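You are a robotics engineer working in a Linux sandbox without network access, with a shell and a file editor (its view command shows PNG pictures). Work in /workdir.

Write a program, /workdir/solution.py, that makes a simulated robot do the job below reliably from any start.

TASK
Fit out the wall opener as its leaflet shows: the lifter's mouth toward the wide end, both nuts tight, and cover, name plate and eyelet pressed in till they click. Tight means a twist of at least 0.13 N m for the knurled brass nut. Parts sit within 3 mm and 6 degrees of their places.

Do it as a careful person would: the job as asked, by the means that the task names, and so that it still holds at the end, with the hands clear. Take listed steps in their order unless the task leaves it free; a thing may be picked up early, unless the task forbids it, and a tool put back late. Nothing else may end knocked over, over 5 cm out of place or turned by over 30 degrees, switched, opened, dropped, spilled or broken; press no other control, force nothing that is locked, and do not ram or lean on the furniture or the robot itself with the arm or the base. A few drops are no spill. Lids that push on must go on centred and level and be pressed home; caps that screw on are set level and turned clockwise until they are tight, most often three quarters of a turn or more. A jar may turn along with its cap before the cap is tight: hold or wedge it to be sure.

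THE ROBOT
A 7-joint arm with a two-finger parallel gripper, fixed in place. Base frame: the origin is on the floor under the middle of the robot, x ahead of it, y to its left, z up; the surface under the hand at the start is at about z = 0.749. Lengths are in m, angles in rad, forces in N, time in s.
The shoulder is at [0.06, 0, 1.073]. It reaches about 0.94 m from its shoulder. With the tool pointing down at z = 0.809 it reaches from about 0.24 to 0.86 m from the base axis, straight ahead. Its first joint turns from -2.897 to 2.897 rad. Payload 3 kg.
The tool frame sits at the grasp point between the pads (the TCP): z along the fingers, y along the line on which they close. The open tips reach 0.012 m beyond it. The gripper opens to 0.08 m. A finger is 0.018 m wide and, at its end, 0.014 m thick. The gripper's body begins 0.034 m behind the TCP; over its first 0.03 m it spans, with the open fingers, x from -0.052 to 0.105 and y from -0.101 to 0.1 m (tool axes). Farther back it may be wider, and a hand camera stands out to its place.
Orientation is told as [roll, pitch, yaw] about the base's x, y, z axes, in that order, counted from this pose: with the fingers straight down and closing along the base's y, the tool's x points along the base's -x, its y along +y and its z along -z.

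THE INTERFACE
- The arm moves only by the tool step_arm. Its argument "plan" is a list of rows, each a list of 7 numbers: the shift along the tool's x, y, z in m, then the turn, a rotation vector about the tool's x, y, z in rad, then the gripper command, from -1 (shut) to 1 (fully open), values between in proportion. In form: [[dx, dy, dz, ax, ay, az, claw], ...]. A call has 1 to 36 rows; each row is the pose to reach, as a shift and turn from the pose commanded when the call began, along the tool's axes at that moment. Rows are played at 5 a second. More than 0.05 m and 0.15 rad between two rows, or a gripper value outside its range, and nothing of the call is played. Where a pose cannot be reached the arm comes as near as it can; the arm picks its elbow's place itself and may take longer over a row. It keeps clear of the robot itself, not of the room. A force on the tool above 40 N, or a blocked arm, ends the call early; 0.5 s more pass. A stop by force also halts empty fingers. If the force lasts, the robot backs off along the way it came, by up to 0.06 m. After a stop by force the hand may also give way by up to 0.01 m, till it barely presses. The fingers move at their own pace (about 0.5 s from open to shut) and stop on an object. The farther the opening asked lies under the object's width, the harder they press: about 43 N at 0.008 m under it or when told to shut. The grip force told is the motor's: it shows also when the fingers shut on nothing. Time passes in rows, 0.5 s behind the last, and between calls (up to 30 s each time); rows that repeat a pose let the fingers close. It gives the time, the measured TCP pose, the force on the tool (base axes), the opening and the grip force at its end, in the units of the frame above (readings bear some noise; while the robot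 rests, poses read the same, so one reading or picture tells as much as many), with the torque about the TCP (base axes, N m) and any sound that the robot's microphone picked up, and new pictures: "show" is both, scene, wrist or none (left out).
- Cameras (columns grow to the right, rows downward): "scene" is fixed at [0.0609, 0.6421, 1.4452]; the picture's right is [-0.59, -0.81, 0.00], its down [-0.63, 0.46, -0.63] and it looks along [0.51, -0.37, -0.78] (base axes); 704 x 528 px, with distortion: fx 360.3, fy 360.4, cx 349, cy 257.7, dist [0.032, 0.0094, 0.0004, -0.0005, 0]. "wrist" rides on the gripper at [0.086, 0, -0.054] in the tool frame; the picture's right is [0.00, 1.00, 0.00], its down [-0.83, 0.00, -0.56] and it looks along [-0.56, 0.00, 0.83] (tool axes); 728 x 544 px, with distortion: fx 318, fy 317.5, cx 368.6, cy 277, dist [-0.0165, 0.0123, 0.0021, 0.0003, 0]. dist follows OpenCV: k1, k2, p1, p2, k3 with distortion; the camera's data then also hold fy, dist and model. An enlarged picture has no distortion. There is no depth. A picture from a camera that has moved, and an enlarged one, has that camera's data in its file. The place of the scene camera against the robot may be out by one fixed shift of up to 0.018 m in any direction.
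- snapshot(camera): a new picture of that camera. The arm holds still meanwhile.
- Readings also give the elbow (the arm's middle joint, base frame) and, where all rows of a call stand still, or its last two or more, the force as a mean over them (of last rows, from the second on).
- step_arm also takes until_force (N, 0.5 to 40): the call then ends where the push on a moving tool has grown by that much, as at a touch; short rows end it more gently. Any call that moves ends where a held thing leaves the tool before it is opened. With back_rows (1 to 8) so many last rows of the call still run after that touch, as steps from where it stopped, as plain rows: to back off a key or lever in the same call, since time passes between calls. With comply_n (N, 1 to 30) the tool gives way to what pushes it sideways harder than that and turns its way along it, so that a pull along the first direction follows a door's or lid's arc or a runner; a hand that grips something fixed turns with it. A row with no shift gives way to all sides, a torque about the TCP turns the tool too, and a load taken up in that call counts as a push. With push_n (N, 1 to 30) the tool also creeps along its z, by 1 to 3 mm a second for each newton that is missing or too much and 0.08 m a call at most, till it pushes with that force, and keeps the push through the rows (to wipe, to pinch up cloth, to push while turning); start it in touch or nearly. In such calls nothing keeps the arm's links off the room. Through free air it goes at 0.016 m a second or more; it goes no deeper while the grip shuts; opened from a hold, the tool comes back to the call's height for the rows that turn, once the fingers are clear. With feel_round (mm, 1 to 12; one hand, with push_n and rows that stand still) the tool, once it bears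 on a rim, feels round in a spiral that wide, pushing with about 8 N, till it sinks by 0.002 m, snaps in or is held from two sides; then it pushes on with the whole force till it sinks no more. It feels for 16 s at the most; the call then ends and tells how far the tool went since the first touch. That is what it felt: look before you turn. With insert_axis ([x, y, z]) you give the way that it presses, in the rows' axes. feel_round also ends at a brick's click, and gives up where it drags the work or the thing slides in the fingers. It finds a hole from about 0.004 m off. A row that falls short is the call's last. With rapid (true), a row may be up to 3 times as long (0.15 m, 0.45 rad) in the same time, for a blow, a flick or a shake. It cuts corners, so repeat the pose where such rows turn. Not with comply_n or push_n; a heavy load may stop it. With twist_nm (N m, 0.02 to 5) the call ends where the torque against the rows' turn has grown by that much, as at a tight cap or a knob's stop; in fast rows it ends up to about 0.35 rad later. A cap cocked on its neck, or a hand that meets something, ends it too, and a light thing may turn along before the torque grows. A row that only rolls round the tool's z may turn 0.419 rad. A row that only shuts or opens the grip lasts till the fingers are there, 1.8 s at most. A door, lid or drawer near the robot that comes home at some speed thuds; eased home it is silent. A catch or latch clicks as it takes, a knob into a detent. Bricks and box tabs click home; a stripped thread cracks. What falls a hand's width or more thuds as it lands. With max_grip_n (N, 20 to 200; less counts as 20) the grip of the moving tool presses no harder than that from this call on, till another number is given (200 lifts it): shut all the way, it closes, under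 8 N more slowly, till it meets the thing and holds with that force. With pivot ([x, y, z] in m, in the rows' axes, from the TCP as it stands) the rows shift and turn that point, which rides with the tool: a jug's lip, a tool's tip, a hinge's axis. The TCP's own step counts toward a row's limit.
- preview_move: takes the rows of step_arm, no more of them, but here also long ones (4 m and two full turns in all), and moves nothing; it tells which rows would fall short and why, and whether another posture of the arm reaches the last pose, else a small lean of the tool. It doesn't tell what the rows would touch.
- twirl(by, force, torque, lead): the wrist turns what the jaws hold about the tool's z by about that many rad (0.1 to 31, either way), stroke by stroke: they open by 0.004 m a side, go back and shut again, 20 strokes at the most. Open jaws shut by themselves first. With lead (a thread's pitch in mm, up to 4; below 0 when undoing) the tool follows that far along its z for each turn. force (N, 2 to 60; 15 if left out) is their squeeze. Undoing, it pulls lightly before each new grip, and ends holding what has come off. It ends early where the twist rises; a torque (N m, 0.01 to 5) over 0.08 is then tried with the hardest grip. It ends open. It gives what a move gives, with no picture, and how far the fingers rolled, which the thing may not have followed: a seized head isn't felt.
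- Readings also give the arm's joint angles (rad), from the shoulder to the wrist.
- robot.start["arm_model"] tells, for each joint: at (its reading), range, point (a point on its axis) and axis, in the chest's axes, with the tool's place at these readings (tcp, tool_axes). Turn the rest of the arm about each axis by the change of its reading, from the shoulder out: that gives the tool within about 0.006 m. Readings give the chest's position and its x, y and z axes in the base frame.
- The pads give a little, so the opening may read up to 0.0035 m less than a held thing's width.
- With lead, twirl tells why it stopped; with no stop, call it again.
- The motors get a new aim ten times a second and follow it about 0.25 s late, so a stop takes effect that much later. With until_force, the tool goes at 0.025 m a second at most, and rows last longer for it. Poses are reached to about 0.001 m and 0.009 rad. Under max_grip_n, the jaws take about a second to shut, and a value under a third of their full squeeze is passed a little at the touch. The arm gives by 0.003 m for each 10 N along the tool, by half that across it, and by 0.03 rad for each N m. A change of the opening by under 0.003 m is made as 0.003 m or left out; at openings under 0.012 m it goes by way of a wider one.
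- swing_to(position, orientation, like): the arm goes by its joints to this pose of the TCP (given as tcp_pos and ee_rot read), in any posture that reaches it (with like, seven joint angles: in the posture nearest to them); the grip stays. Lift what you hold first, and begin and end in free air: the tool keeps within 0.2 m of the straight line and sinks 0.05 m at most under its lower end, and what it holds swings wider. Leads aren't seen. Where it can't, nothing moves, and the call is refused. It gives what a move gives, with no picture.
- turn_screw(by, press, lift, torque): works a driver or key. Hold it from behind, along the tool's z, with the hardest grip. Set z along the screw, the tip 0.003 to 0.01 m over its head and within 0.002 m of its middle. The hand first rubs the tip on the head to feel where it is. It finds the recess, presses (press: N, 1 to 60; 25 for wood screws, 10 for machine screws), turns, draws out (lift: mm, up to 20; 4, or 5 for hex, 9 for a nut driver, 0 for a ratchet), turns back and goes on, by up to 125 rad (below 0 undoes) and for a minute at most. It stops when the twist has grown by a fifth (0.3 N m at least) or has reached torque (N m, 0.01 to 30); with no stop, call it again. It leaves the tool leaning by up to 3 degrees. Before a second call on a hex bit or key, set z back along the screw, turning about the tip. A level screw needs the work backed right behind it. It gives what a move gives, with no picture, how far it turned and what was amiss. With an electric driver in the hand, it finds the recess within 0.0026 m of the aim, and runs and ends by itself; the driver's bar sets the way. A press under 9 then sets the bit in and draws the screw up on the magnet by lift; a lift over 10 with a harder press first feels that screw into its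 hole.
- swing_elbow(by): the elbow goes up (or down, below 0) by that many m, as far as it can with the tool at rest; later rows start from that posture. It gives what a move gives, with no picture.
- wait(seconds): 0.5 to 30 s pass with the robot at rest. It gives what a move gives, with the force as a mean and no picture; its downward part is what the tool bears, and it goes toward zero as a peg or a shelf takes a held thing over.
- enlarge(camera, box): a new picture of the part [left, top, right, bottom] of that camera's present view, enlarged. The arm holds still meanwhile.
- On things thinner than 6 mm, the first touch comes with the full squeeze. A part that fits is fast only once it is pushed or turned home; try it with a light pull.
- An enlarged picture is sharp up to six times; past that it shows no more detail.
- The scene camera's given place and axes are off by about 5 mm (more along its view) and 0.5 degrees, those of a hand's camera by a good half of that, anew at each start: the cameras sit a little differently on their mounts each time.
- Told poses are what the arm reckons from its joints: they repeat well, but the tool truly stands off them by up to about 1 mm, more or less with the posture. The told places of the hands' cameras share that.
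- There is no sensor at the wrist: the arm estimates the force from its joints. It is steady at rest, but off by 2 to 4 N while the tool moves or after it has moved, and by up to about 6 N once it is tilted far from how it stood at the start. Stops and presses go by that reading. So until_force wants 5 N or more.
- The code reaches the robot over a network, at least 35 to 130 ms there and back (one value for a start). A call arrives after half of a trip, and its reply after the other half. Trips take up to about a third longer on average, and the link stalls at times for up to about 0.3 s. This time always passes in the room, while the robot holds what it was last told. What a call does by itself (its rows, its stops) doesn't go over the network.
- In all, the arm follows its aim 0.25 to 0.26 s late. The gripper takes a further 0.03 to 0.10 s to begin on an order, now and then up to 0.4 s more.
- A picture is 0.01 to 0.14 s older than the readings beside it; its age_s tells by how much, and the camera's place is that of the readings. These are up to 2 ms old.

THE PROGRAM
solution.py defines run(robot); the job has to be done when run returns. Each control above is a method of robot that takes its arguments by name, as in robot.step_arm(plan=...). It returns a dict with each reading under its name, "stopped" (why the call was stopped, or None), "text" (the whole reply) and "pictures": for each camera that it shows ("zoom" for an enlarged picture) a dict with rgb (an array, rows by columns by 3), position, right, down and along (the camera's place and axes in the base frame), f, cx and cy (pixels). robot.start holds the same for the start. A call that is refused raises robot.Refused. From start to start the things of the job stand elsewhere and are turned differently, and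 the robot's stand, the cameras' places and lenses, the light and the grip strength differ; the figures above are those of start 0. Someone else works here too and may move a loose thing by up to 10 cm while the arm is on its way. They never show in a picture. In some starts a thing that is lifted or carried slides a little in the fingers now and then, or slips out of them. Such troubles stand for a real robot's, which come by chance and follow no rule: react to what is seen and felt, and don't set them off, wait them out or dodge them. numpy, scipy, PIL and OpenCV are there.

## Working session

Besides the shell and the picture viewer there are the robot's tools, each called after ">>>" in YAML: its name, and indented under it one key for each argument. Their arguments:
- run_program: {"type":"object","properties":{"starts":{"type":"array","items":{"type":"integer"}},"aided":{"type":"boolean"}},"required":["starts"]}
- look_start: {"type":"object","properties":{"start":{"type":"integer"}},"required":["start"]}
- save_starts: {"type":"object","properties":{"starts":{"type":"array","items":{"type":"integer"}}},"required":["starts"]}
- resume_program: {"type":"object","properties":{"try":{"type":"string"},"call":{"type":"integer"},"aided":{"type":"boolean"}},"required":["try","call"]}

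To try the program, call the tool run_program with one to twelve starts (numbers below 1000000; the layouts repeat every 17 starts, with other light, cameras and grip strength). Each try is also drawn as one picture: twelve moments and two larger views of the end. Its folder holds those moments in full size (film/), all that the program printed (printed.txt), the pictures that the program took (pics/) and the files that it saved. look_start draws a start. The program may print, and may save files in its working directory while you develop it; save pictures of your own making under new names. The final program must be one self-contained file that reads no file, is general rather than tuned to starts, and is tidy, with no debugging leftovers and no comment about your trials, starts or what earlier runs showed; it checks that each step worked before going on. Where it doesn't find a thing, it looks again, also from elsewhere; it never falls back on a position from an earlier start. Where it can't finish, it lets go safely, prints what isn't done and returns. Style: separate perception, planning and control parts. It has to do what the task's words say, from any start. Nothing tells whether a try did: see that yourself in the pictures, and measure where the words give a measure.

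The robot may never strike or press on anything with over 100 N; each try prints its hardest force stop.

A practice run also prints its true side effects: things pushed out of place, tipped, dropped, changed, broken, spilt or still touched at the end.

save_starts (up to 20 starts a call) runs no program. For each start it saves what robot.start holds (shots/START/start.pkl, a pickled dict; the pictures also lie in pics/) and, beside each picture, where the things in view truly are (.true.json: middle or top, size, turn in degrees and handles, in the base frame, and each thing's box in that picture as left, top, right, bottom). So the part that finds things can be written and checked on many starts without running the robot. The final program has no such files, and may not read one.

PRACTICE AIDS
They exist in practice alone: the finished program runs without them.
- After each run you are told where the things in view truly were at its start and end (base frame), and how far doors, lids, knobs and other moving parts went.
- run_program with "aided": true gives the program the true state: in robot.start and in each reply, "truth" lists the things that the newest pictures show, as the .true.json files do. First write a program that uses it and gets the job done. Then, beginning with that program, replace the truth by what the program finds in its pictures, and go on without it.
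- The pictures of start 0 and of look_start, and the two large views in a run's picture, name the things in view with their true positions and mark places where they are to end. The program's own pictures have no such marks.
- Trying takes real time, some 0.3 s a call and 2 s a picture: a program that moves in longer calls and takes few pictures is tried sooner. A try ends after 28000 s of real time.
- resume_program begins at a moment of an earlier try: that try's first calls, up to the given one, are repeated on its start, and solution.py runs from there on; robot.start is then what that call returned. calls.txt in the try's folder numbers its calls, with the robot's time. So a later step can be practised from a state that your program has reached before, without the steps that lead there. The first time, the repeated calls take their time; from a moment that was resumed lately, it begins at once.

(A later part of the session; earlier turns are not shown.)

```bash
cd /workdir; cat src/g_eyes.py src/h_bench.py src/m_kinematics.py src/n_terrain.py
```

```text
class Eyes:
    """Takes pictures with the hand camera, whose place on the hand it checks against the fingers."""

    def __init__(self, robot, arm):
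        self.robot, self.arm = robot, arm
        self.lens = robot.start["pictures"]["wrist"]
        self.told_mount = self.mount = inverse(arm.pose) @ told_pose(self.lens)
        self.mount_support = 0.0

    def view(self, picture, blockers):
        hand = self.arm.pose
        view = View(picture, hand @ self.mount, [(finger_shape(self.arm.gap), hand), *blockers])
        view.hand = hand
        return view

    def snapshot(self, blockers=()):
        return self.view(self.robot.snapshot(camera="wrist")["pictures"]["wrist"], blockers)

    def enlarged(self, points):
        """An enlarged picture that takes in these points."""
        whole = View(self.lens, self.arm.pose @ self.mount)
        size = np.array(whole.rgb.shape[1::-1])
        pixels = np.clip(whole.project(points), 0, size)
        half = size / 2 * np.clip((np.ptp(pixels, axis=0) / size).max(), 1 / 6, 1)
        middle = np.clip((pixels.min(0) + pixels.max(0)) / 2, half, size - half)
        box = np.r_[middle - half, middle + half].round().astype(int).tolist()
        return self.robot.enlarge(camera="wrist", box=box)["pictures"]["zoom"]

    def zoom(self, centre, radius, blockers=()):
        around = radius * np.vstack([np.eye(3), -np.eye(3)]) @ (self.arm.pose @ self.mount)[:3, :3].T
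        return self.view(self.enlarged(centre + around[[0, 1, 3, 4]]), blockers)

    def calibrate(self):
        """Find the camera's place on the hand from a picture of the open fingers."""
        marks = FINGER_MARKS.rims[:, :3]
        picture = self.enlarged(apply(self.arm.pose, np.vstack([marks * 1.25, marks * 0.8])))
        view = View(picture, self.told_mount)
        shifts = shift_grid(np.eye(3), [7 * MM] * 3, 0.7 * MM)
        fingers, _ = search_pose(view, FINGER_MARKS, [np.eye(4)], shifts, 0.7 * MM)
        fingers, support = fit_pose([view], FINGER_MARKS, fingers, [2 * MM] * 3 + [0] * 3)
        log('mount', (fingers[:3, 3] * 1e3).round(1), round(support, 2))  #DEV
        if support > max(self.mount_support, 0.4):
            self.mount, self.mount_support = inverse(fingers) @ self.told_mount, support


class Bench:
    """What is known of the workplace: the plaque, the parts and whatever else stands about."""

    SURE = 0.44

    def __init__(self, scene):
        """Begin with the plaque's rough pose, from the scene camera's picture."""
        view = View(scene, told_pose(scene))
        self.plaque = scan(view, PLAQUE.rims, pose_of((0, 0, 0.77)), (-0.1, 1.0, -0.95, 0.95), 3 * MM,
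                           np.arange(0, 360, 4) * DEG)
        self.colour = None
        self.standing = np.empty((0, 3))
        self.loose = []
        self.seated = []

    def table(self):
        return self.plaque[2, 3] - PLAQUE_HEIGHT

    def fitted(self):
        """The (shape, pose) pairs of the parts that are on the plaque."""
        return [(seat.kind.shape, seat.pose(self.plaque, seat.home)) for seat in self.seated]

    def measure_plaque(self, views):
        """Find the plaque's pose from overhead views; tells whether it was found."""
        middle = min(views, key=lambda view: flat_distance(view.pose, self.plaque))
        poses = [self.plaque @ pose_of(yaw=yaw) for yaw in np.arange(-6, 7) * DEG]
        pose, _ = search_pose(middle, PLAQUE, poses, shift_grid(np.eye(3)[:2], [0.04] * 2, 2 * MM), 2 * MM)
        pose, support = fit_pose(views, PLAQUE, pose, [5 * MM] * 3 + [0, 0, 0.03],
                                 np.array([6, 4, 3, 2, 1.5, 1.2, 1]) * MM)
        log('plaque', pose[:3, 3].round(4), round(yaw_of(pose) / DEG, 2), round(support, 2))  #DEV
        if support > 0.3:
            self.plaque = pose
        return support > 0.3

    def follow_plaque(self, view):
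        """Measure the plaque again from close by, as it has some play in its jig."""
        pose, support = fit_pose([view], PLAQUE, self.plaque, [1.5 * MM, 1.5 * MM, 0.3 * MM, 0, 0, 0.005],
                                 np.r_[3 * MM, 2 * MM, FINE_REACHES])
        log('follow', (twist_of(inverse(self.plaque) @ pose) * 1e3).round(2), round(support, 2))  #DEV
        if support > 0.3:
            self.plaque = pose
        return support > 0.3

    def note_parts(self, view):
        """Bring the loose parts up to date with an overhead view; returns those seen in it."""
        colour = bench_colour(view, self.plaque)
        self.colour = self.colour if colour is None else colour
        kinds = dict.fromkeys(seat.kind for seat in LEAFLET if seat not in self.seated)
        seen = [sighting for sighting in find_parts(view, self.plaque, kinds, self.colour)
                if all(flat_distance(sighting.pose, pose) > 12 * MM for _, pose in self.fitted())]
        log('seen', [(s.kind.name, s.pose[:3, 3].round(3).tolist(), round(float(s.score), 2)) for s in seen])  #DEV
        self.loose = seen + [old for old in self.loose if not in_full_view(view, old)
                             and not any(overlap(old, new) for new in seen)]
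        return seen

    def confirm(self, view, sighting, span):
        """The part as a close view shows it near an earlier sighting, or None if it is not there."""
        rivals = [kind for kind in KINDS if kind.colour == sighting.kind.colour]
        found = [match_part(view, kind, sighting.pose[:3, 3], span, 0.8 * MM, self.colour) for kind in rivals]
        log('confirm', [(s.kind.name, s.pose[:3, 3].round(4).tolist(), round(yaw_of(s.pose) / DEG, 1), round(float(s.edges), 2), round(float(s.colour), 2)) for s in found])  #DEV
        best = max(found, key=lambda other: other.close_score)
        keep('confirm', kind=best.kind.name, pose=best.pose, score=best.score, plaque=self.plaque)  #DEV
        self.loose = [other for other in self.loose if other is not sighting]
        if best.close_score < self.SURE:
            return None
        self.loose = [best] + [other for other in self.loose if not overlap(other, best)]
        return best if best.kind is sighting.kind else None

    def find_at(self, view, seat):
        """The pose of the part in a seat, as a close view shows it, or None if the seat is empty."""
        view.blockers.append((seat.kind.shape, seat.pose(self.plaque, seat.home)))
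        self.follow_plaque(view)
        view.blockers.pop()
        sighting = find_seated(view, seat, self.plaque, self.colour)
        keep('seated', seat=seat.name, pose=sighting.pose, score=sighting.score, plaque=self.plaque)  #DEV
        return sighting.pose if sighting.score > LIKELY else None

    def height(self, pose):
        """How high a pose is over the plaque's top."""
        return pose[2, 3] - self.plaque[2, 3]

    def is_home(self, seat, pose):
        return self.height(pose) < seat.home + (1.2 if seat.clicks else 2.5) * MM and tilt_of(pose) < 4 * DEG

    def note_standing(self, shots, sightings):
        """Map what is neither the jig nor a part, from groups of overhead views side by side."""
        points = np.vstack([standing_points(views, self.table()) for views in shots])
        points = without_ghosts(points, sum(shots, []), self.colour)
        local = apply(inverse(self.plaque), points)
        known = (np.abs(local[:, :2]) < (np.abs(JIG_OUTLINE).max(0) + 12) * MM).all(1)
        for sighting in sightings:
            known |= np.linalg.norm(points[:, :2] - sighting.pose[:2, 3], axis=1) < sighting.kind.radius + 10 * MM
        self.standing = points[~known | (points[:, 2] > self.table() + 60 * MM)]

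    def terrain(self, without=None):
        """The height map, leaving out the part that is to be moved."""
        things = [(shape, pose, 1 * MM) for shape, pose in self.fitted()]
        things += [(other.kind.shape, other.pose, 2 * MM) for other in self.loose
                   if other is not without and other.pose[2, 3] < self.table() + 5 * MM]
        return Terrain(self.plaque, self.standing, things)

# ======================================================================================
# Planning
# ======================================================================================

# Hand poses have their origin at the TCP, z up along the fingers and the camera on the -x side.
TOOL_IN_HAND = np.diag([-1.0, 1.0, -1.0, 1.0])


class Kinematics:
    """The arm's geometry, from the model that the robot gives of itself."""

    JOINT_MARGIN = 0.1

    def __init__(self, start):
        model = start["arm_model"]
        chest = np.eye(4)
        chest[:3, :3], chest[:3, 3] = np.transpose(start["chest axes"]), start["chest position"]
        self.angles = np.array(model["at"])
        self.limits = np.array(model["range"])
        self.points = apply(chest, model["point"])
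        self.axes = unit(np.array(model["axis"]) @ chest[:3, :3].T)
        tool = np.eye(4)
        tool[:3, :3] = Rotation.from_matrix(np.transpose(model["tool_axes"])).as_matrix()
        tool[:3, 3] = model["tcp"]
        self.hand = chest @ tool @ TOOL_IN_HAND
        self.shoulder, elbow, wrist = self.points[[1, 3, 5]]
        self.length = np.linalg.norm(elbow - self.shoulder) + np.linalg.norm(wrist - elbow)
        x, y, self.wrist_height = apply(inverse(self.hand), wrist)
        self.wrist_offset = np.hypot(x, y)

    def azimuth(self, pose):
        return np.arctan2(*(pose[:3, 3] - self.shoulder)[1::-1])

    def winding(self, pose):
        """The hand's yaw against the arm's direction, within the last joint's one turn."""
        middle = -self.limits[6].mean()
        return middle + wrap(yaw_of(pose) - self.azimuth(pose) - middle)

    def wrist(self, pose):
        """The place of the wrist joint, which stands off the hand's axis toward the shoulder."""
        on_axis = apply(pose, (0, 0, self.wrist_height))
        back = self.shoulder - on_axis
        return on_axis + self.wrist_offset * unit(back - (back @ pose[:3, 2]) * pose[:3, 2])

    def slack(self, pose):
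        """How far the arm is from being fully stretched at a hand pose."""
        return self.length - np.linalg.norm(self.wrist(pose) - self.shoulder)

    def forward(self, angles):
        """The hand's pose and the Jacobian at these joint angles."""
        motion, points, axes = np.eye(4), [], []
        for point, axis, turn in zip(self.points, self.axes, angles - self.angles):
            points.append(apply(motion, point))
            axes.append(motion[:3, :3] @ axis)
            joint = np.eye(4)
            joint[:3, :3] = cv2.Rodrigues(axis * turn)[0]
            joint[:3, 3] = point - joint[:3, :3] @ point
            motion = motion @ joint
        pose = motion @ self.hand
        return pose, np.c_[np.cross(axes, pose[:3, 3] - np.array(points)), axes].T

    def solve(self, pose, angles, fixed):
        """Joint angles for a hand pose, from a guess in which one joint stays as it is, or None."""
        angles, moving = np.array(angles, float), np.arange(7) != fixed
        for _ in range(30):
            reached, jacobian = self.forward(angles)
            error = np.r_[pose[:3, 3] - reached[:3, 3],
                          cv2.Rodrigues(pose[:3, :3] @ reached[:3, :3].T)[0].ravel()]
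            if np.abs(error).max() < 1e-3:
                return angles
            slopes = jacobian[:, moving]
            step = np.linalg.solve(slopes.T @ slopes + 1e-4 * np.eye(6), slopes.T @ error)
            angles[moving] += step / max(1, np.abs(step).max() / 0.5)
        return None

    def posture(self, pose, swivel=False):
        """Elbow-up joint angles for a hand pose, well inside their ranges, or None. With `swivel`
        the elbow may lean aside where the last joint alone cannot turn the hand far enough."""
        low, high = (self.limits + [self.JOINT_MARGIN, -self.JOINT_MARGIN]).T
        angles = self.solve(pose, [self.azimuth(pose), 0.5, 0, 1.7, 0, 0.9, -self.winding(pose)], 2)
        if angles is not None:
            angles[6] = (low[6] + high[6]) / 2 + wrap(angles[6] - (low[6] + high[6]) / 2)
            if swivel and not low[6] < angles[6] < high[6]:
                angles[6] = np.clip(angles[6], low[6], high[6])
                angles = self.solve(pose, angles, 6)
        return angles if angles is not None and (low <= angles).all() and (angles <= high).all() else None

    def turn(self, start, last_joint, goal):
        """The change of yaw from start to goal, the way round that the last joint allows."""
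        turn = wrap(yaw_of(goal) - yaw_of(start))
        if abs(turn) < 0.3:
            return turn
        posture = self.posture(goal, swivel=True)
        wound = last_joint - (-self.winding(goal) if posture is None else posture[6])
        return turn + 2 * np.pi * round((wound + self.azimuth(goal) - self.azimuth(start) - turn) / (2 * np.pi))


def path(start, goal, turn, step, turn_step=0.13):
    """Poses on the straight way to the goal, with the yaw changing by `turn` on the way."""
    yaw = yaw_of(start)
    lean = pose_of(yaw=-yaw)[:3, :3] @ start[:3, :3]
    change = Rotation.from_matrix(lean.T @ pose_of(yaw=-yaw - turn)[:3, :3] @ goal[:3, :3]).as_rotvec()
    shift = goal[:3, 3] - start[:3, 3]
    count = int(np.ceil(max(1, np.linalg.norm(shift) / step, (abs(turn) + np.linalg.norm(change)) / turn_step)))
    poses = []
    for share in np.arange(1, count + 1) / count:
        pose = pose_of(start[:3, 3] + share * shift, yaw + share * turn)
        pose[:3, :3] = pose[:3, :3] @ lean @ Rotation.from_rotvec(share * change).as_matrix()
        poses.append(pose)
    return poses


def box_points(xs, ys, zs, spacing):
    """Points all over the faces of a box, in mm."""
    steps = [np.linspace(low, high, int(np.ceil(abs(high - low) / spacing)) + 1) for low, high in (xs, ys, zs)]
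    points = np.array(list(itertools.product(*steps)))
    return points[np.isin(points[:, 0], xs) | np.isin(points[:, 1], ys) | np.isin(points[:, 2], zs)]


TIP_LENGTH, TIP_HALF_WIDTH = 12.2 * MM, 9 * MM
HAND_BOXES = [((-21, 21), (-103, 103), (35, 60)), ((-26, 26), (-104, 104), (60, 85)),
              ((-32, 32), (-107, 107), (85, 130)), ((29, 53), (-17, 17), (47, 85)),
              ((-102, -74), (-14, 14), (52, 87)), ((-111, -30), (-14, 14), (61, 104)),
              ((-46, 46), (-46, 46), (115, 240)), ((-37, 37), (-95, -46), (115, 152))]


@functools.cache
def hand_points(opening, room):
    """Points on the hand at an opening, with some room around the fingers and more around the rest."""
    inner, extra = opening / MM / 2, room / MM
    boxes = [((-wide - extra, wide + extra), (side * inner, side * (inner + thick + extra)), heights, spacing)
             for side in (-1, 1) for wide, thick, heights, spacing in (
                 (9, 14, (-12.2, 6), 2), (10, 21, (6, 15), 5), (11, 28, (15, 35), 5))]
    grown = (2 + 4 * extra) * np.array([-1, 1])
    boxes += [(*(np.array(box) + grown), 9) for box in HAND_BOXES]
    points = np.vstack([box_points(*box) for box in boxes])
    return points[(points[:, 2] > -12) | (np.abs(points[:, 0]) <= 9)] * MM


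class Terrain:
    """A map of how high things stand around the plaque, each grown by its uncertainty."""

    GRAIN, SPAN = 0.5 * MM, 0.6

    def __init__(self, plaque, standing, things):
        """`standing` are points on unknown things; `things` are (shape, pose, margin)."""
        self.origin = plaque[:2, 3] - self.SPAN
        self.table = plaque[2, 3] - PLAQUE_HEIGHT
        self.heights = np.full([round(2 * self.SPAN / self.GRAIN)] * 2, self.table, np.float32)
        for outline, height in ((JIG_OUTLINE, JIG_HEIGHT), (PLAQUE_OUTLINE, PLAQUE_HEIGHT)):
            cells = self.cells(apply(plaque, at_height(outline, 0) * MM))
            cv2.fillPoly(self.heights, [cells], self.table + height)
            cv2.polylines(self.heights, [cells], True, self.table + height, round(2 * MM / self.GRAIN))
        unknown = np.zeros_like(self.heights)
        for point in standing[standing[:, 2].argsort()]:
            cv2.circle(unknown, self.cells(point).tolist(), round(3 * MM / self.GRAIN), point[2] + 3 * MM, -1)
        np.maximum(self.heights, unknown, out=self.heights)
        for shape, pose, margin in [(PLAQUE, plaque, 1.5 * MM), *things]:
            for solid in shape.solids:
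                self.add(solid, pose, margin)

    def cells(self, points):
        return np.clip(np.round((points[..., :2] - self.origin) / self.GRAIN), 0,
                       len(self.heights) - 1).astype(np.int32)

    def add(self, solid, pose, margin):
        corners = apply(pose, solid.corners)
        (x0, y0), (x1, y1) = self.cells(np.array([corners.min(0) - margin, corners.max(0) + margin]))
        places = self.origin + self.GRAIN * np.dstack(np.meshgrid(np.arange(x0, x1 + 1), np.arange(y0, y1 + 1)))
        planes = solid.planes @ inverse(pose)
        rise = np.where(np.abs(planes[:, 2]) < 1e-6, 1e-6, planes[:, 2])
        levels = -(places @ planes[:, :2].T + planes[:, 3]) / rise
        top, bottom = levels[..., rise > 0].min(2), levels[..., rise < 0].max(2)
        disc = cv2.getStructuringElement(cv2.MORPH_ELLIPSE, [2 * round(margin / self.GRAIN) + 1] * 2)
        patch = self.heights[y0:y1 + 1, x0:x1 + 1]
        np.maximum(patch, cv2.dilate(np.float32(np.where(top > bottom, top, 0)), disc), out=patch)

    def spare(self, points):
        """How far these points could all sink before one meets something; below 0 if one does."""
        cells = self.cells(points)
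        return (points[:, 2] - self.heights[cells[:, 1], cells[:, 0]]).min()
```

```bash
cd /workdir; cat src/o_planner.py src/p_arm.py
```

```text
@dataclass(frozen=True)
class Grip:
    """How the fingers take a part: the width between them and the height of their tips over its
    underside; the hand's yaw and the TCP's place on the part; how unwelcome this grip is; how much
    wider the fingers open; and the range of leans in which it is fit to seat the part."""
    width: float
    tips: float
    yaw: float = 0.0
    x: float = 0.0
    y: float = 0.0
    cost: float = 0.0
    play: float = 11 * MM
    leans: tuple = (-16 * DEG, 45 * DEG)

    def hand(self, lean):
        """The hand's pose in the part's frame, leaning about the line on which the fingers close."""
        height = self.tips + TIP_LENGTH * np.cos(lean) + TIP_HALF_WIDTH * abs(np.sin(lean))
        return pose_of((self.x, self.y, height), self.yaw, lean)

    @property
    def opening(self):
        return self.width + self.play


def with_narrow(*grips):
    """The grips, and each again with the fingers barely open, for cramped places."""
    return [*grips, *(replace(grip, play=5 * MM, cost=grip.cost + 1.5) for grip in grips)]


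NO_SEATING = (np.inf, -np.inf)
GRIPS = {
    MAGNET: with_narrow(Grip(25 * MM, 5.8 * MM, leans=(-10 * DEG, 10 * DEG)),
                        Grip(25 * MM, 2.5 * MM, cost=-0.1, leans=NO_SEATING)),
    COVER: with_narrow(Grip(39.8 * MM, 7.5 * MM)),
    PLATE: with_narrow(*[Grip(26 * MM, 7.5 * MM, yaw, y=y * MM, cost=(y / 9) ** 2)
                         for yaw in (-np.pi / 2, np.pi / 2) for y in (0, -9, 9, -16, 16)],
                       *[Grip(60 * MM, 7.5 * MM, yaw, x=x * MM, cost=0.8 + abs(x - 3) / 4)
                         for yaw in (0, np.pi) for x in (3, -2, 9)]),
    EYELET: with_narrow(Grip(24 * MM, 9.5 * MM)),
    LIFTER: with_narrow(*[Grip(40 * MM, 7.5 * MM, yaw, x=x * MM, cost=abs(x - 2) / 4)
                          for yaw in (0, np.pi) for x in (2, -5, 9)],
                        *[Grip(30 * MM, 6.3 * MM, yaw, 1.7 * MM, y * MM, 3 + abs(y) / 9, leans=NO_SEATING)
                          for yaw in (-np.pi / 2, np.pi / 2) for y in (0, -8, 8)]),
    NUT: with_narrow(Grip(20.6 * MM, 7.5 * MM)),
}
LEANS = np.array([0, 8, -8, 15, -15, 22, -22, 29, -29, 36, 43]) * DEG
STROKE_OPENING = 27 * MM


@dataclass
class Transfer:
    """Hand poses that take a part and that hold it at its goal."""
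    grip: Grip
    pick: np.ndarray
    place: np.ndarray
    cost: float


@dataclass
class Stroke:
    """A clockwise turn of the hand about a nut, from the hand pose `start`."""
    start: np.ndarray
    angle: float
    cost: float


class Planner:
    """Chooses grips and routes that the arm can reach and that keep the hand off everything."""

    LEAST_SLACK, EASY_SLACK = 5 * MM, 35 * MM
    REGRIP_COST = 2.5
    HEADROOM = 12 * MM
    WRIST = 0.07 * unit(box_points((-1, 1), (-1, 1), (-1, 1), 0.4))

    def __init__(self, kinematics, terrain):
        self.kinematics, self.terrain = kinematics, terrain

    def spare(self, pose, opening, room=0.0):
        hand = apply(pose, hand_points(round(opening, 3), room))
        return self.terrain.spare(np.vstack([hand, self.kinematics.wrist(pose) + self.WRIST]))

    def cost(self, pose, opening):
        """How unwelcome a hand pose is; infinite if it is out of reach or meets something."""
        slack = self.kinematics.slack(pose)
        if slack < self.LEAST_SLACK:
            return np.inf
        strain = max(0.0, self.EASY_SLACK - slack) / 0.01
        for room, cramp in ((0.0, np.inf), (1.2 * MM, 4.0), (3 * MM, 1.0)):
            if self.spare(pose, opening, room) < 0:
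                return strain + cramp
        return strain

    def holds(self, kind, pose, grip, lean):
        """The (cost, hand pose) pairs that can hold a part at a pose."""
        yaws = np.arange(0, 360, 6) * DEG if kind.is_round else [0.0]
        hands = [pose @ pose_of(yaw=yaw) @ grip.hand(lean) for yaw in yaws]
        costs = [self.cost(hand, grip.opening) for hand in hands]
        return [(cost, hand) for cost, hand in zip(costs, hands) if np.isfinite(cost)]

    def holder(self, kind, pose):
        """A function of grip and lean that lists the holds of a part at a pose."""
        return functools.cache(functools.partial(self.holds, kind, pose))

    def seater(self, seat, plaque):
        """A function of grip and lean that lists the holds from which a part can be seated."""
        goal = seat.pose(plaque, seat.mouth if seat.kind is MAGNET else seat.home)
        strokes = functools.cache(functools.partial(self.strokes, goal))

        @functools.cache
        def places(grip, lean):
            if not grip.leans[0] <= lean <= grip.leans[1]:
                return []
            if seat.kind is NUT:
                return [(stroke.cost, stroke.start) for stroke in strokes(lean)]
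            return self.holds(seat.kind, goal, grip, lean)

        return places

    def transfer(self, kind, picks, places):
        """The best grip and lean with a hold among the picks and one among the places."""
        winding, posture = self.kinematics.winding, self.kinematics.posture
        ways = [(grip.cost + abs(lean) / (12 * DEG), grip, lean) for grip in GRIPS[kind] for lean in LEANS]
        best = Transfer(None, None, None, np.inf)
        for awkward, grip, lean in sorted(ways, key=lambda way: way[0]):
            if awkward >= best.cost or not picks(grip, lean):
                continue
            options = [(cost + self.strain(pick), pick) for cost, pick in
                       sorted(picks(grip, lean), key=lambda hold: hold[0] + 0.1 * abs(winding(hold[1]) - 1))[:12]]
            cost1, pick = min(options, key=lambda option: option[0])
            ranked = sorted(((awkward + cost1 + cost2 + 0.2 * abs(winding(pick) - winding(place)), place)
                             for cost2, place in places(grip, lean)), key=lambda option: option[0])
            for cost, place in ranked:
                if cost < best.cost and posture(place) is not None:
                    best = Transfer(grip, pick, place, cost)
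        return best

    def strain(self, pose):
        """What it costs the arm to take up a hand pose: more with the elbow aside."""
        if self.kinematics.posture(pose) is not None:
            return 0.0
        return np.inf if self.kinematics.posture(pose, swivel=True) is None else 1.5

    def free_spots(self, kind, plaque, near, count):
        """Poses on the bench in front of the jig where a part fits, at the nearest few places."""
        ground = box_points((-1, 1), (-1, 1), (0, 0), 0.1)
        ground = ground[np.linalg.norm(ground, axis=1) <= 1] * (np.abs(kind.corners).max(0) + 14 * MM)
        places = [plaque @ pose_of((x, y, -PLAQUE_HEIGHT)) for x in np.arange(-0.12, 0.11, 0.03)
                  for y in (-0.135, -0.17, -0.205)]
        yaws = [0.0] if kind.is_round else np.arange(0, 360, 45) * DEG
        free = [[place @ pose_of(yaw=yaw) for yaw in yaws
                 if self.terrain.spare(apply(place @ pose_of(yaw=yaw), ground)) > -MM]
                for place in sorted(places, key=lambda place: flat_distance(place, near))]
        return sum([poses for poses in free if poses][:count], [])

    def next_transfer(self, seat, plaque, source):
        """How to take a part to its seat or, where that is far harder, to a spot for a new grip.
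        Tells whether the transfer ends at the seat; it has no grip if there is no way at all."""
        kind = seat.kind
        picks, seatings = self.holder(kind, source), self.seater(seat, plaque)
        best = direct = self.transfer(kind, picks, seatings)
        least = direct.cost - self.REGRIP_COST
        for spot in self.free_spots(kind, plaque, source, 4) if least > 0 else []:
            there = self.holder(kind, spot)
            onward = self.transfer(kind, there, seatings).cost
            if onward < least:
                first = self.transfer(kind, picks, there)
                if first.cost + onward < least:
                    best, least = first, first.cost + onward - 0.3
        return best, best is direct

    def strokes(self, nut, lean, step=2 * DEG):
        """The strokes by which the open hand can turn about a nut at this pose."""
        hand = GRIPS[NUT][0].hand(lean)
        low, high = self.kinematics.limits[6]
        yaws = self.kinematics.azimuth(nut) - np.arange(low + 0.2, high - 0.2, step)
        poses = [pose_of(nut[:3, 3], yaw) @ hand for yaw in yaws]
        slacks = [self.kinematics.slack(pose) for pose in poses]
        free = [slack > 2 * self.LEAST_SLACK and self.spare(pose, STROKE_OPENING) >= 0
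                for pose, slack in zip(poses, slacks)]

        def cramped(k):
            posture = self.kinematics.posture(poses[k])
            return posture is None or abs(posture[6] + self.kinematics.winding(poses[k])) > np.pi / 2

        strokes = []
        for run in [list(run) for is_free, run in itertools.groupby(range(len(poses)), free.__getitem__) if is_free]:
            for _ in range(2):
                run = list(itertools.dropwhile(cramped, run))[::-1]
            run = run[:round(70 * DEG / step) + 1]
            if len(run) * step > 16 * DEG:
                angle = (len(run) - 1) * step
                strain = max(0.0, self.EASY_SLACK - min(slacks[k] for k in run)) / 0.02
                strokes.append(Stroke(poses[run[0]], angle, max(0.0, 180 * DEG / angle - 3) + strain))
        return strokes

    def free_turn(self, hand, nut):
        """How far the hand can turn clockwise about a nut and then open."""
        poses = {angle: turned_about(nut, -angle, hand) for angle in np.arange(0, 72, 4) * DEG}
        return max([0.0] + [angle for angle, pose in poses.items() if self.allows(pose, STROKE_OPENING)])

    def allows(self, hand, opening):
        return np.isfinite(self.cost(hand, opening)) and self.kinematics.posture(hand) is not None

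    def easiest(self, hands, opening):
        """Of (cost, hand pose) pairs, the pose that is the easiest to take up, or None."""
        ranked = sorted(((cost + self.cost(hand, opening) + 0.1 * abs(self.kinematics.winding(hand) - 1), hand)
                         for cost, hand in hands), key=lambda option: option[0])
        return next((hand for _, hand in ranked if self.allows(hand, opening)), None)

    def fingertips_on(self, seat, plaque):
        """The hand pose with the shut fingers' tips on top of a seated part, or None."""
        top = seat.pose(plaque, max(seat.home + seat.kind.height, 2 * MM))
        top = top @ pose_of((5 * MM if seat.kind is LIFTER else 0, 0, 0))
        return self.easiest([(abs(lean) / (12 * DEG), top @ pose_of(yaw=yaw, pitch=lean)
                              @ pose_of((-np.sign(lean) * TIP_HALF_WIDTH, 0, TIP_LENGTH)))
                             for yaw in np.arange(0, 360, 15) * DEG for lean in LEANS], 0.0)

    def parking(self, kind, plaque, hand, held, opening):
        """A hand pose near `hand` that stands the held part on the bench, or None."""
        yaws = np.arange(0, 360, 20) * DEG if kind.is_round else [0.0]
        hands = [spot @ pose_of(yaw=yaw) @ inverse(held)
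                 for spot in self.free_spots(kind, plaque, hand, 4) for yaw in yaws]
        return self.easiest([(abs(self.kinematics.winding(other) - self.kinematics.winding(hand)), other)
                             for other in hands], opening)

    def best_stroke(self, nut):
        options = [(stroke.cost + abs(lean) / (12 * DEG), stroke)
                   for lean in LEANS for stroke in self.strokes(nut, lean)]
        return min(options, key=lambda option: option[0])[1] if options else None

    def route(self, start, goal, turn, opening, load):
        """Poses from above the start to above the goal, as low as is clear for the hand and for
        `load`, points in the hand's frame."""
        level = max(start[2, 3], goal[2, 3])
        start, goal = raised(start, level - start[2, 3]), raised(goal, level - goal[2, 3])
        ways = [[(start, goal, turn)]]
        for share in (0.0, 0.3, 0.7, 1.0):
            place = start[:3, 3] + share * (goal[:3, 3] - start[:3, 3])
            before, after = (shifted(pose, place - pose[:3, 3]) for pose in (start, goal))
            ways.append([(start, before, 0.0), (before, after, turn), (after, goal, 0.0)])
        options = []
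        for legs in ways:
            poses = [start] + [pose for leg in legs for pose in path(*leg, 8 * MM, 0.06)]
            spare = min(min(self.spare(pose, opening, 1.2 * MM), self.terrain.spare(apply(pose, load)))
                        for pose in poses)
            lift = max(0.0, self.HEADROOM - spare)
            short = max(0.0, 3 * MM - min(self.kinematics.slack(raised(pose, lift)) for pose in poses))
            rows = [start] + [pose for leg in legs for pose in [*path(*leg, 0.025), leg[1]]]
            options.append((lift + 20 * short + 0.1 * MM * len(poses), [raised(pose, lift) for pose in rows]))
        return min(options, key=lambda option: option[0])[1]


# ======================================================================================
# Control
# ======================================================================================

class Setback(Exception):
    """A step did not work as planned, and may be tried again."""


class Arm:
    """Moves the hand through poses in the base frame and keeps its latest reading."""

    MOST_ROWS = 36

    def __init__(self, robot):
        self.robot = robot
        self.kinematics = Kinematics(robot.start)
        self.clicks = 0
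        self.note(robot.start)
        self.aim, self.opening = self.pose, self.gap

    def note(self, reading):
        roll, pitch, yaw = reading["ee_rot"]
        self.pose = pose_of(reading["tcp_pos"], yaw, pitch, roll)
        self.last_joint = reading["joint angles"][6]
        self.gap, self.squeeze = reading["finger_gap"], reading["grip_force"]
        self.clicks += any(sound in str(reading.get("heard")) for sound in ("snap", "click"))
        self.stopped = reading.get("stopped") or next((key for key in reading if "out of reach" in key), "")

    def play(self, poses, openings=None, **options):
        """Go through the poses; tells whether the last one was reached without a stop."""
        openings = openings or [self.opening] * len(poses)
        rows = list(zip(poses, np.clip(2 * np.array(openings) / FULL_OPENING - 1, -1, 1).tolist()))
        self.opening = openings[-1]
        for first in range(0, len(rows), self.MOST_ROWS):
            batch = rows[first:first + self.MOST_ROWS]
            origin = inverse(self.aim @ TOOL_IN_HAND)
            plan = [[*twist_of(origin @ pose @ TOOL_IN_HAND).tolist(), claw] for pose, claw in batch]
            try:
                self.note(self.robot.step_arm(plan=plan, **options))
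            except self.robot.Refused as refusal:
                raise Setback(f"a move was refused: {refusal}") from refusal
            self.aim = self.pose if self.stopped else batch[-1][0]
            if self.stopped:
                return False
        return True

    def turn_to(self, goal):
        return self.kinematics.turn(self.pose, self.last_joint, goal)

    def move(self, goal, step=0.03):
        """Go straight to a pose through free air, making up for half of the arm's present miss."""
        self.aim = self.aim @ twist_pose(twist_of(inverse(self.aim) @ self.pose) / 2)
        return self.play(path(self.aim, goal, self.turn_to(goal), step) + [goal])

    def rise(self, height, step=0.02, **options):
        """Go straight up, or down if the height is below zero."""
        start, goal = self.aim, raised(self.aim, height)
        reached = self.play(path(start, goal, 0.0, step) + [goal], **options)
        if not reached:
            self.aim = raised(start, self.pose[2, 3] - start[2, 3])
        return reached

    def push(self, depth, force):
        """Go down by the depth at most; tells whether something pushed back with this force."""
        return not self.rise(-depth, 2 * MM, until_force=force)

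    def feel_round(self, force):
        """Bear down and feel round for a hole; tells whether one was felt."""
        down = -(self.aim @ TOOL_IN_HAND)[2, :3]
        self.play([self.aim] * 3, push_n=force, feel_round=3, insert_axis=down.tolist())
        self.aim = self.pose
        return "sank" in self.stopped

    def turn_about(self, axis, angle, **options):
        """Turn clockwise about a nut's axis and sink with its thread; returns how far it turned."""
        start = self.aim
        angles = np.linspace(0, angle, int(angle / 0.14) + 2)[1:]
        self.play([raised(turned_about(axis, -turn, start), -NUT_PITCH * turn / (2 * np.pi))
                   for turn in angles], **options)
        return wrap(yaw_of(start) - yaw_of(self.aim))

    def regrip(self, goal, axis, squeeze):
        """Open, turn back about a nut's axis to the goal and shut again with this squeeze."""
        angle = wrap(yaw_of(goal) - yaw_of(self.aim))
        back = [turned_about(axis, -turn, goal) for turn in np.linspace(angle, 0, int(abs(angle) / 0.14) + 2)]
        return self.play([self.aim] + back + [goal] * 2, [STROKE_OPENING] * (len(back) + 1) + [0.0] * 2,
                         max_grip_n=squeeze)

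    def relax(self):
        """Stop bearing down on what is under the hand."""
        if self.pose[2, 3] - self.aim[2, 3] > 1 * MM:
            self.rise(self.pose[2, 3] - self.aim[2, 3])

    def set_opening(self, opening):
        self.play([self.aim] * 2, [opening] * 2, max_grip_n=200)

    def swing(self, goal):
        """Go by the joints to a pose in free air, ending with the elbow up."""
        posture = self.kinematics.posture(goal, swivel=True)
        if posture is None:
            return False
        try:
            self.note(self.robot.swing_to(
                position=goal[:3, 3].tolist(), like=posture.tolist(),
                orientation=Rotation.from_matrix(goal[:3, :3]).as_euler("xyz").tolist()))
        except self.robot.Refused:
            return False
        self.aim = self.pose if self.stopped else goal
        return not self.stopped
```

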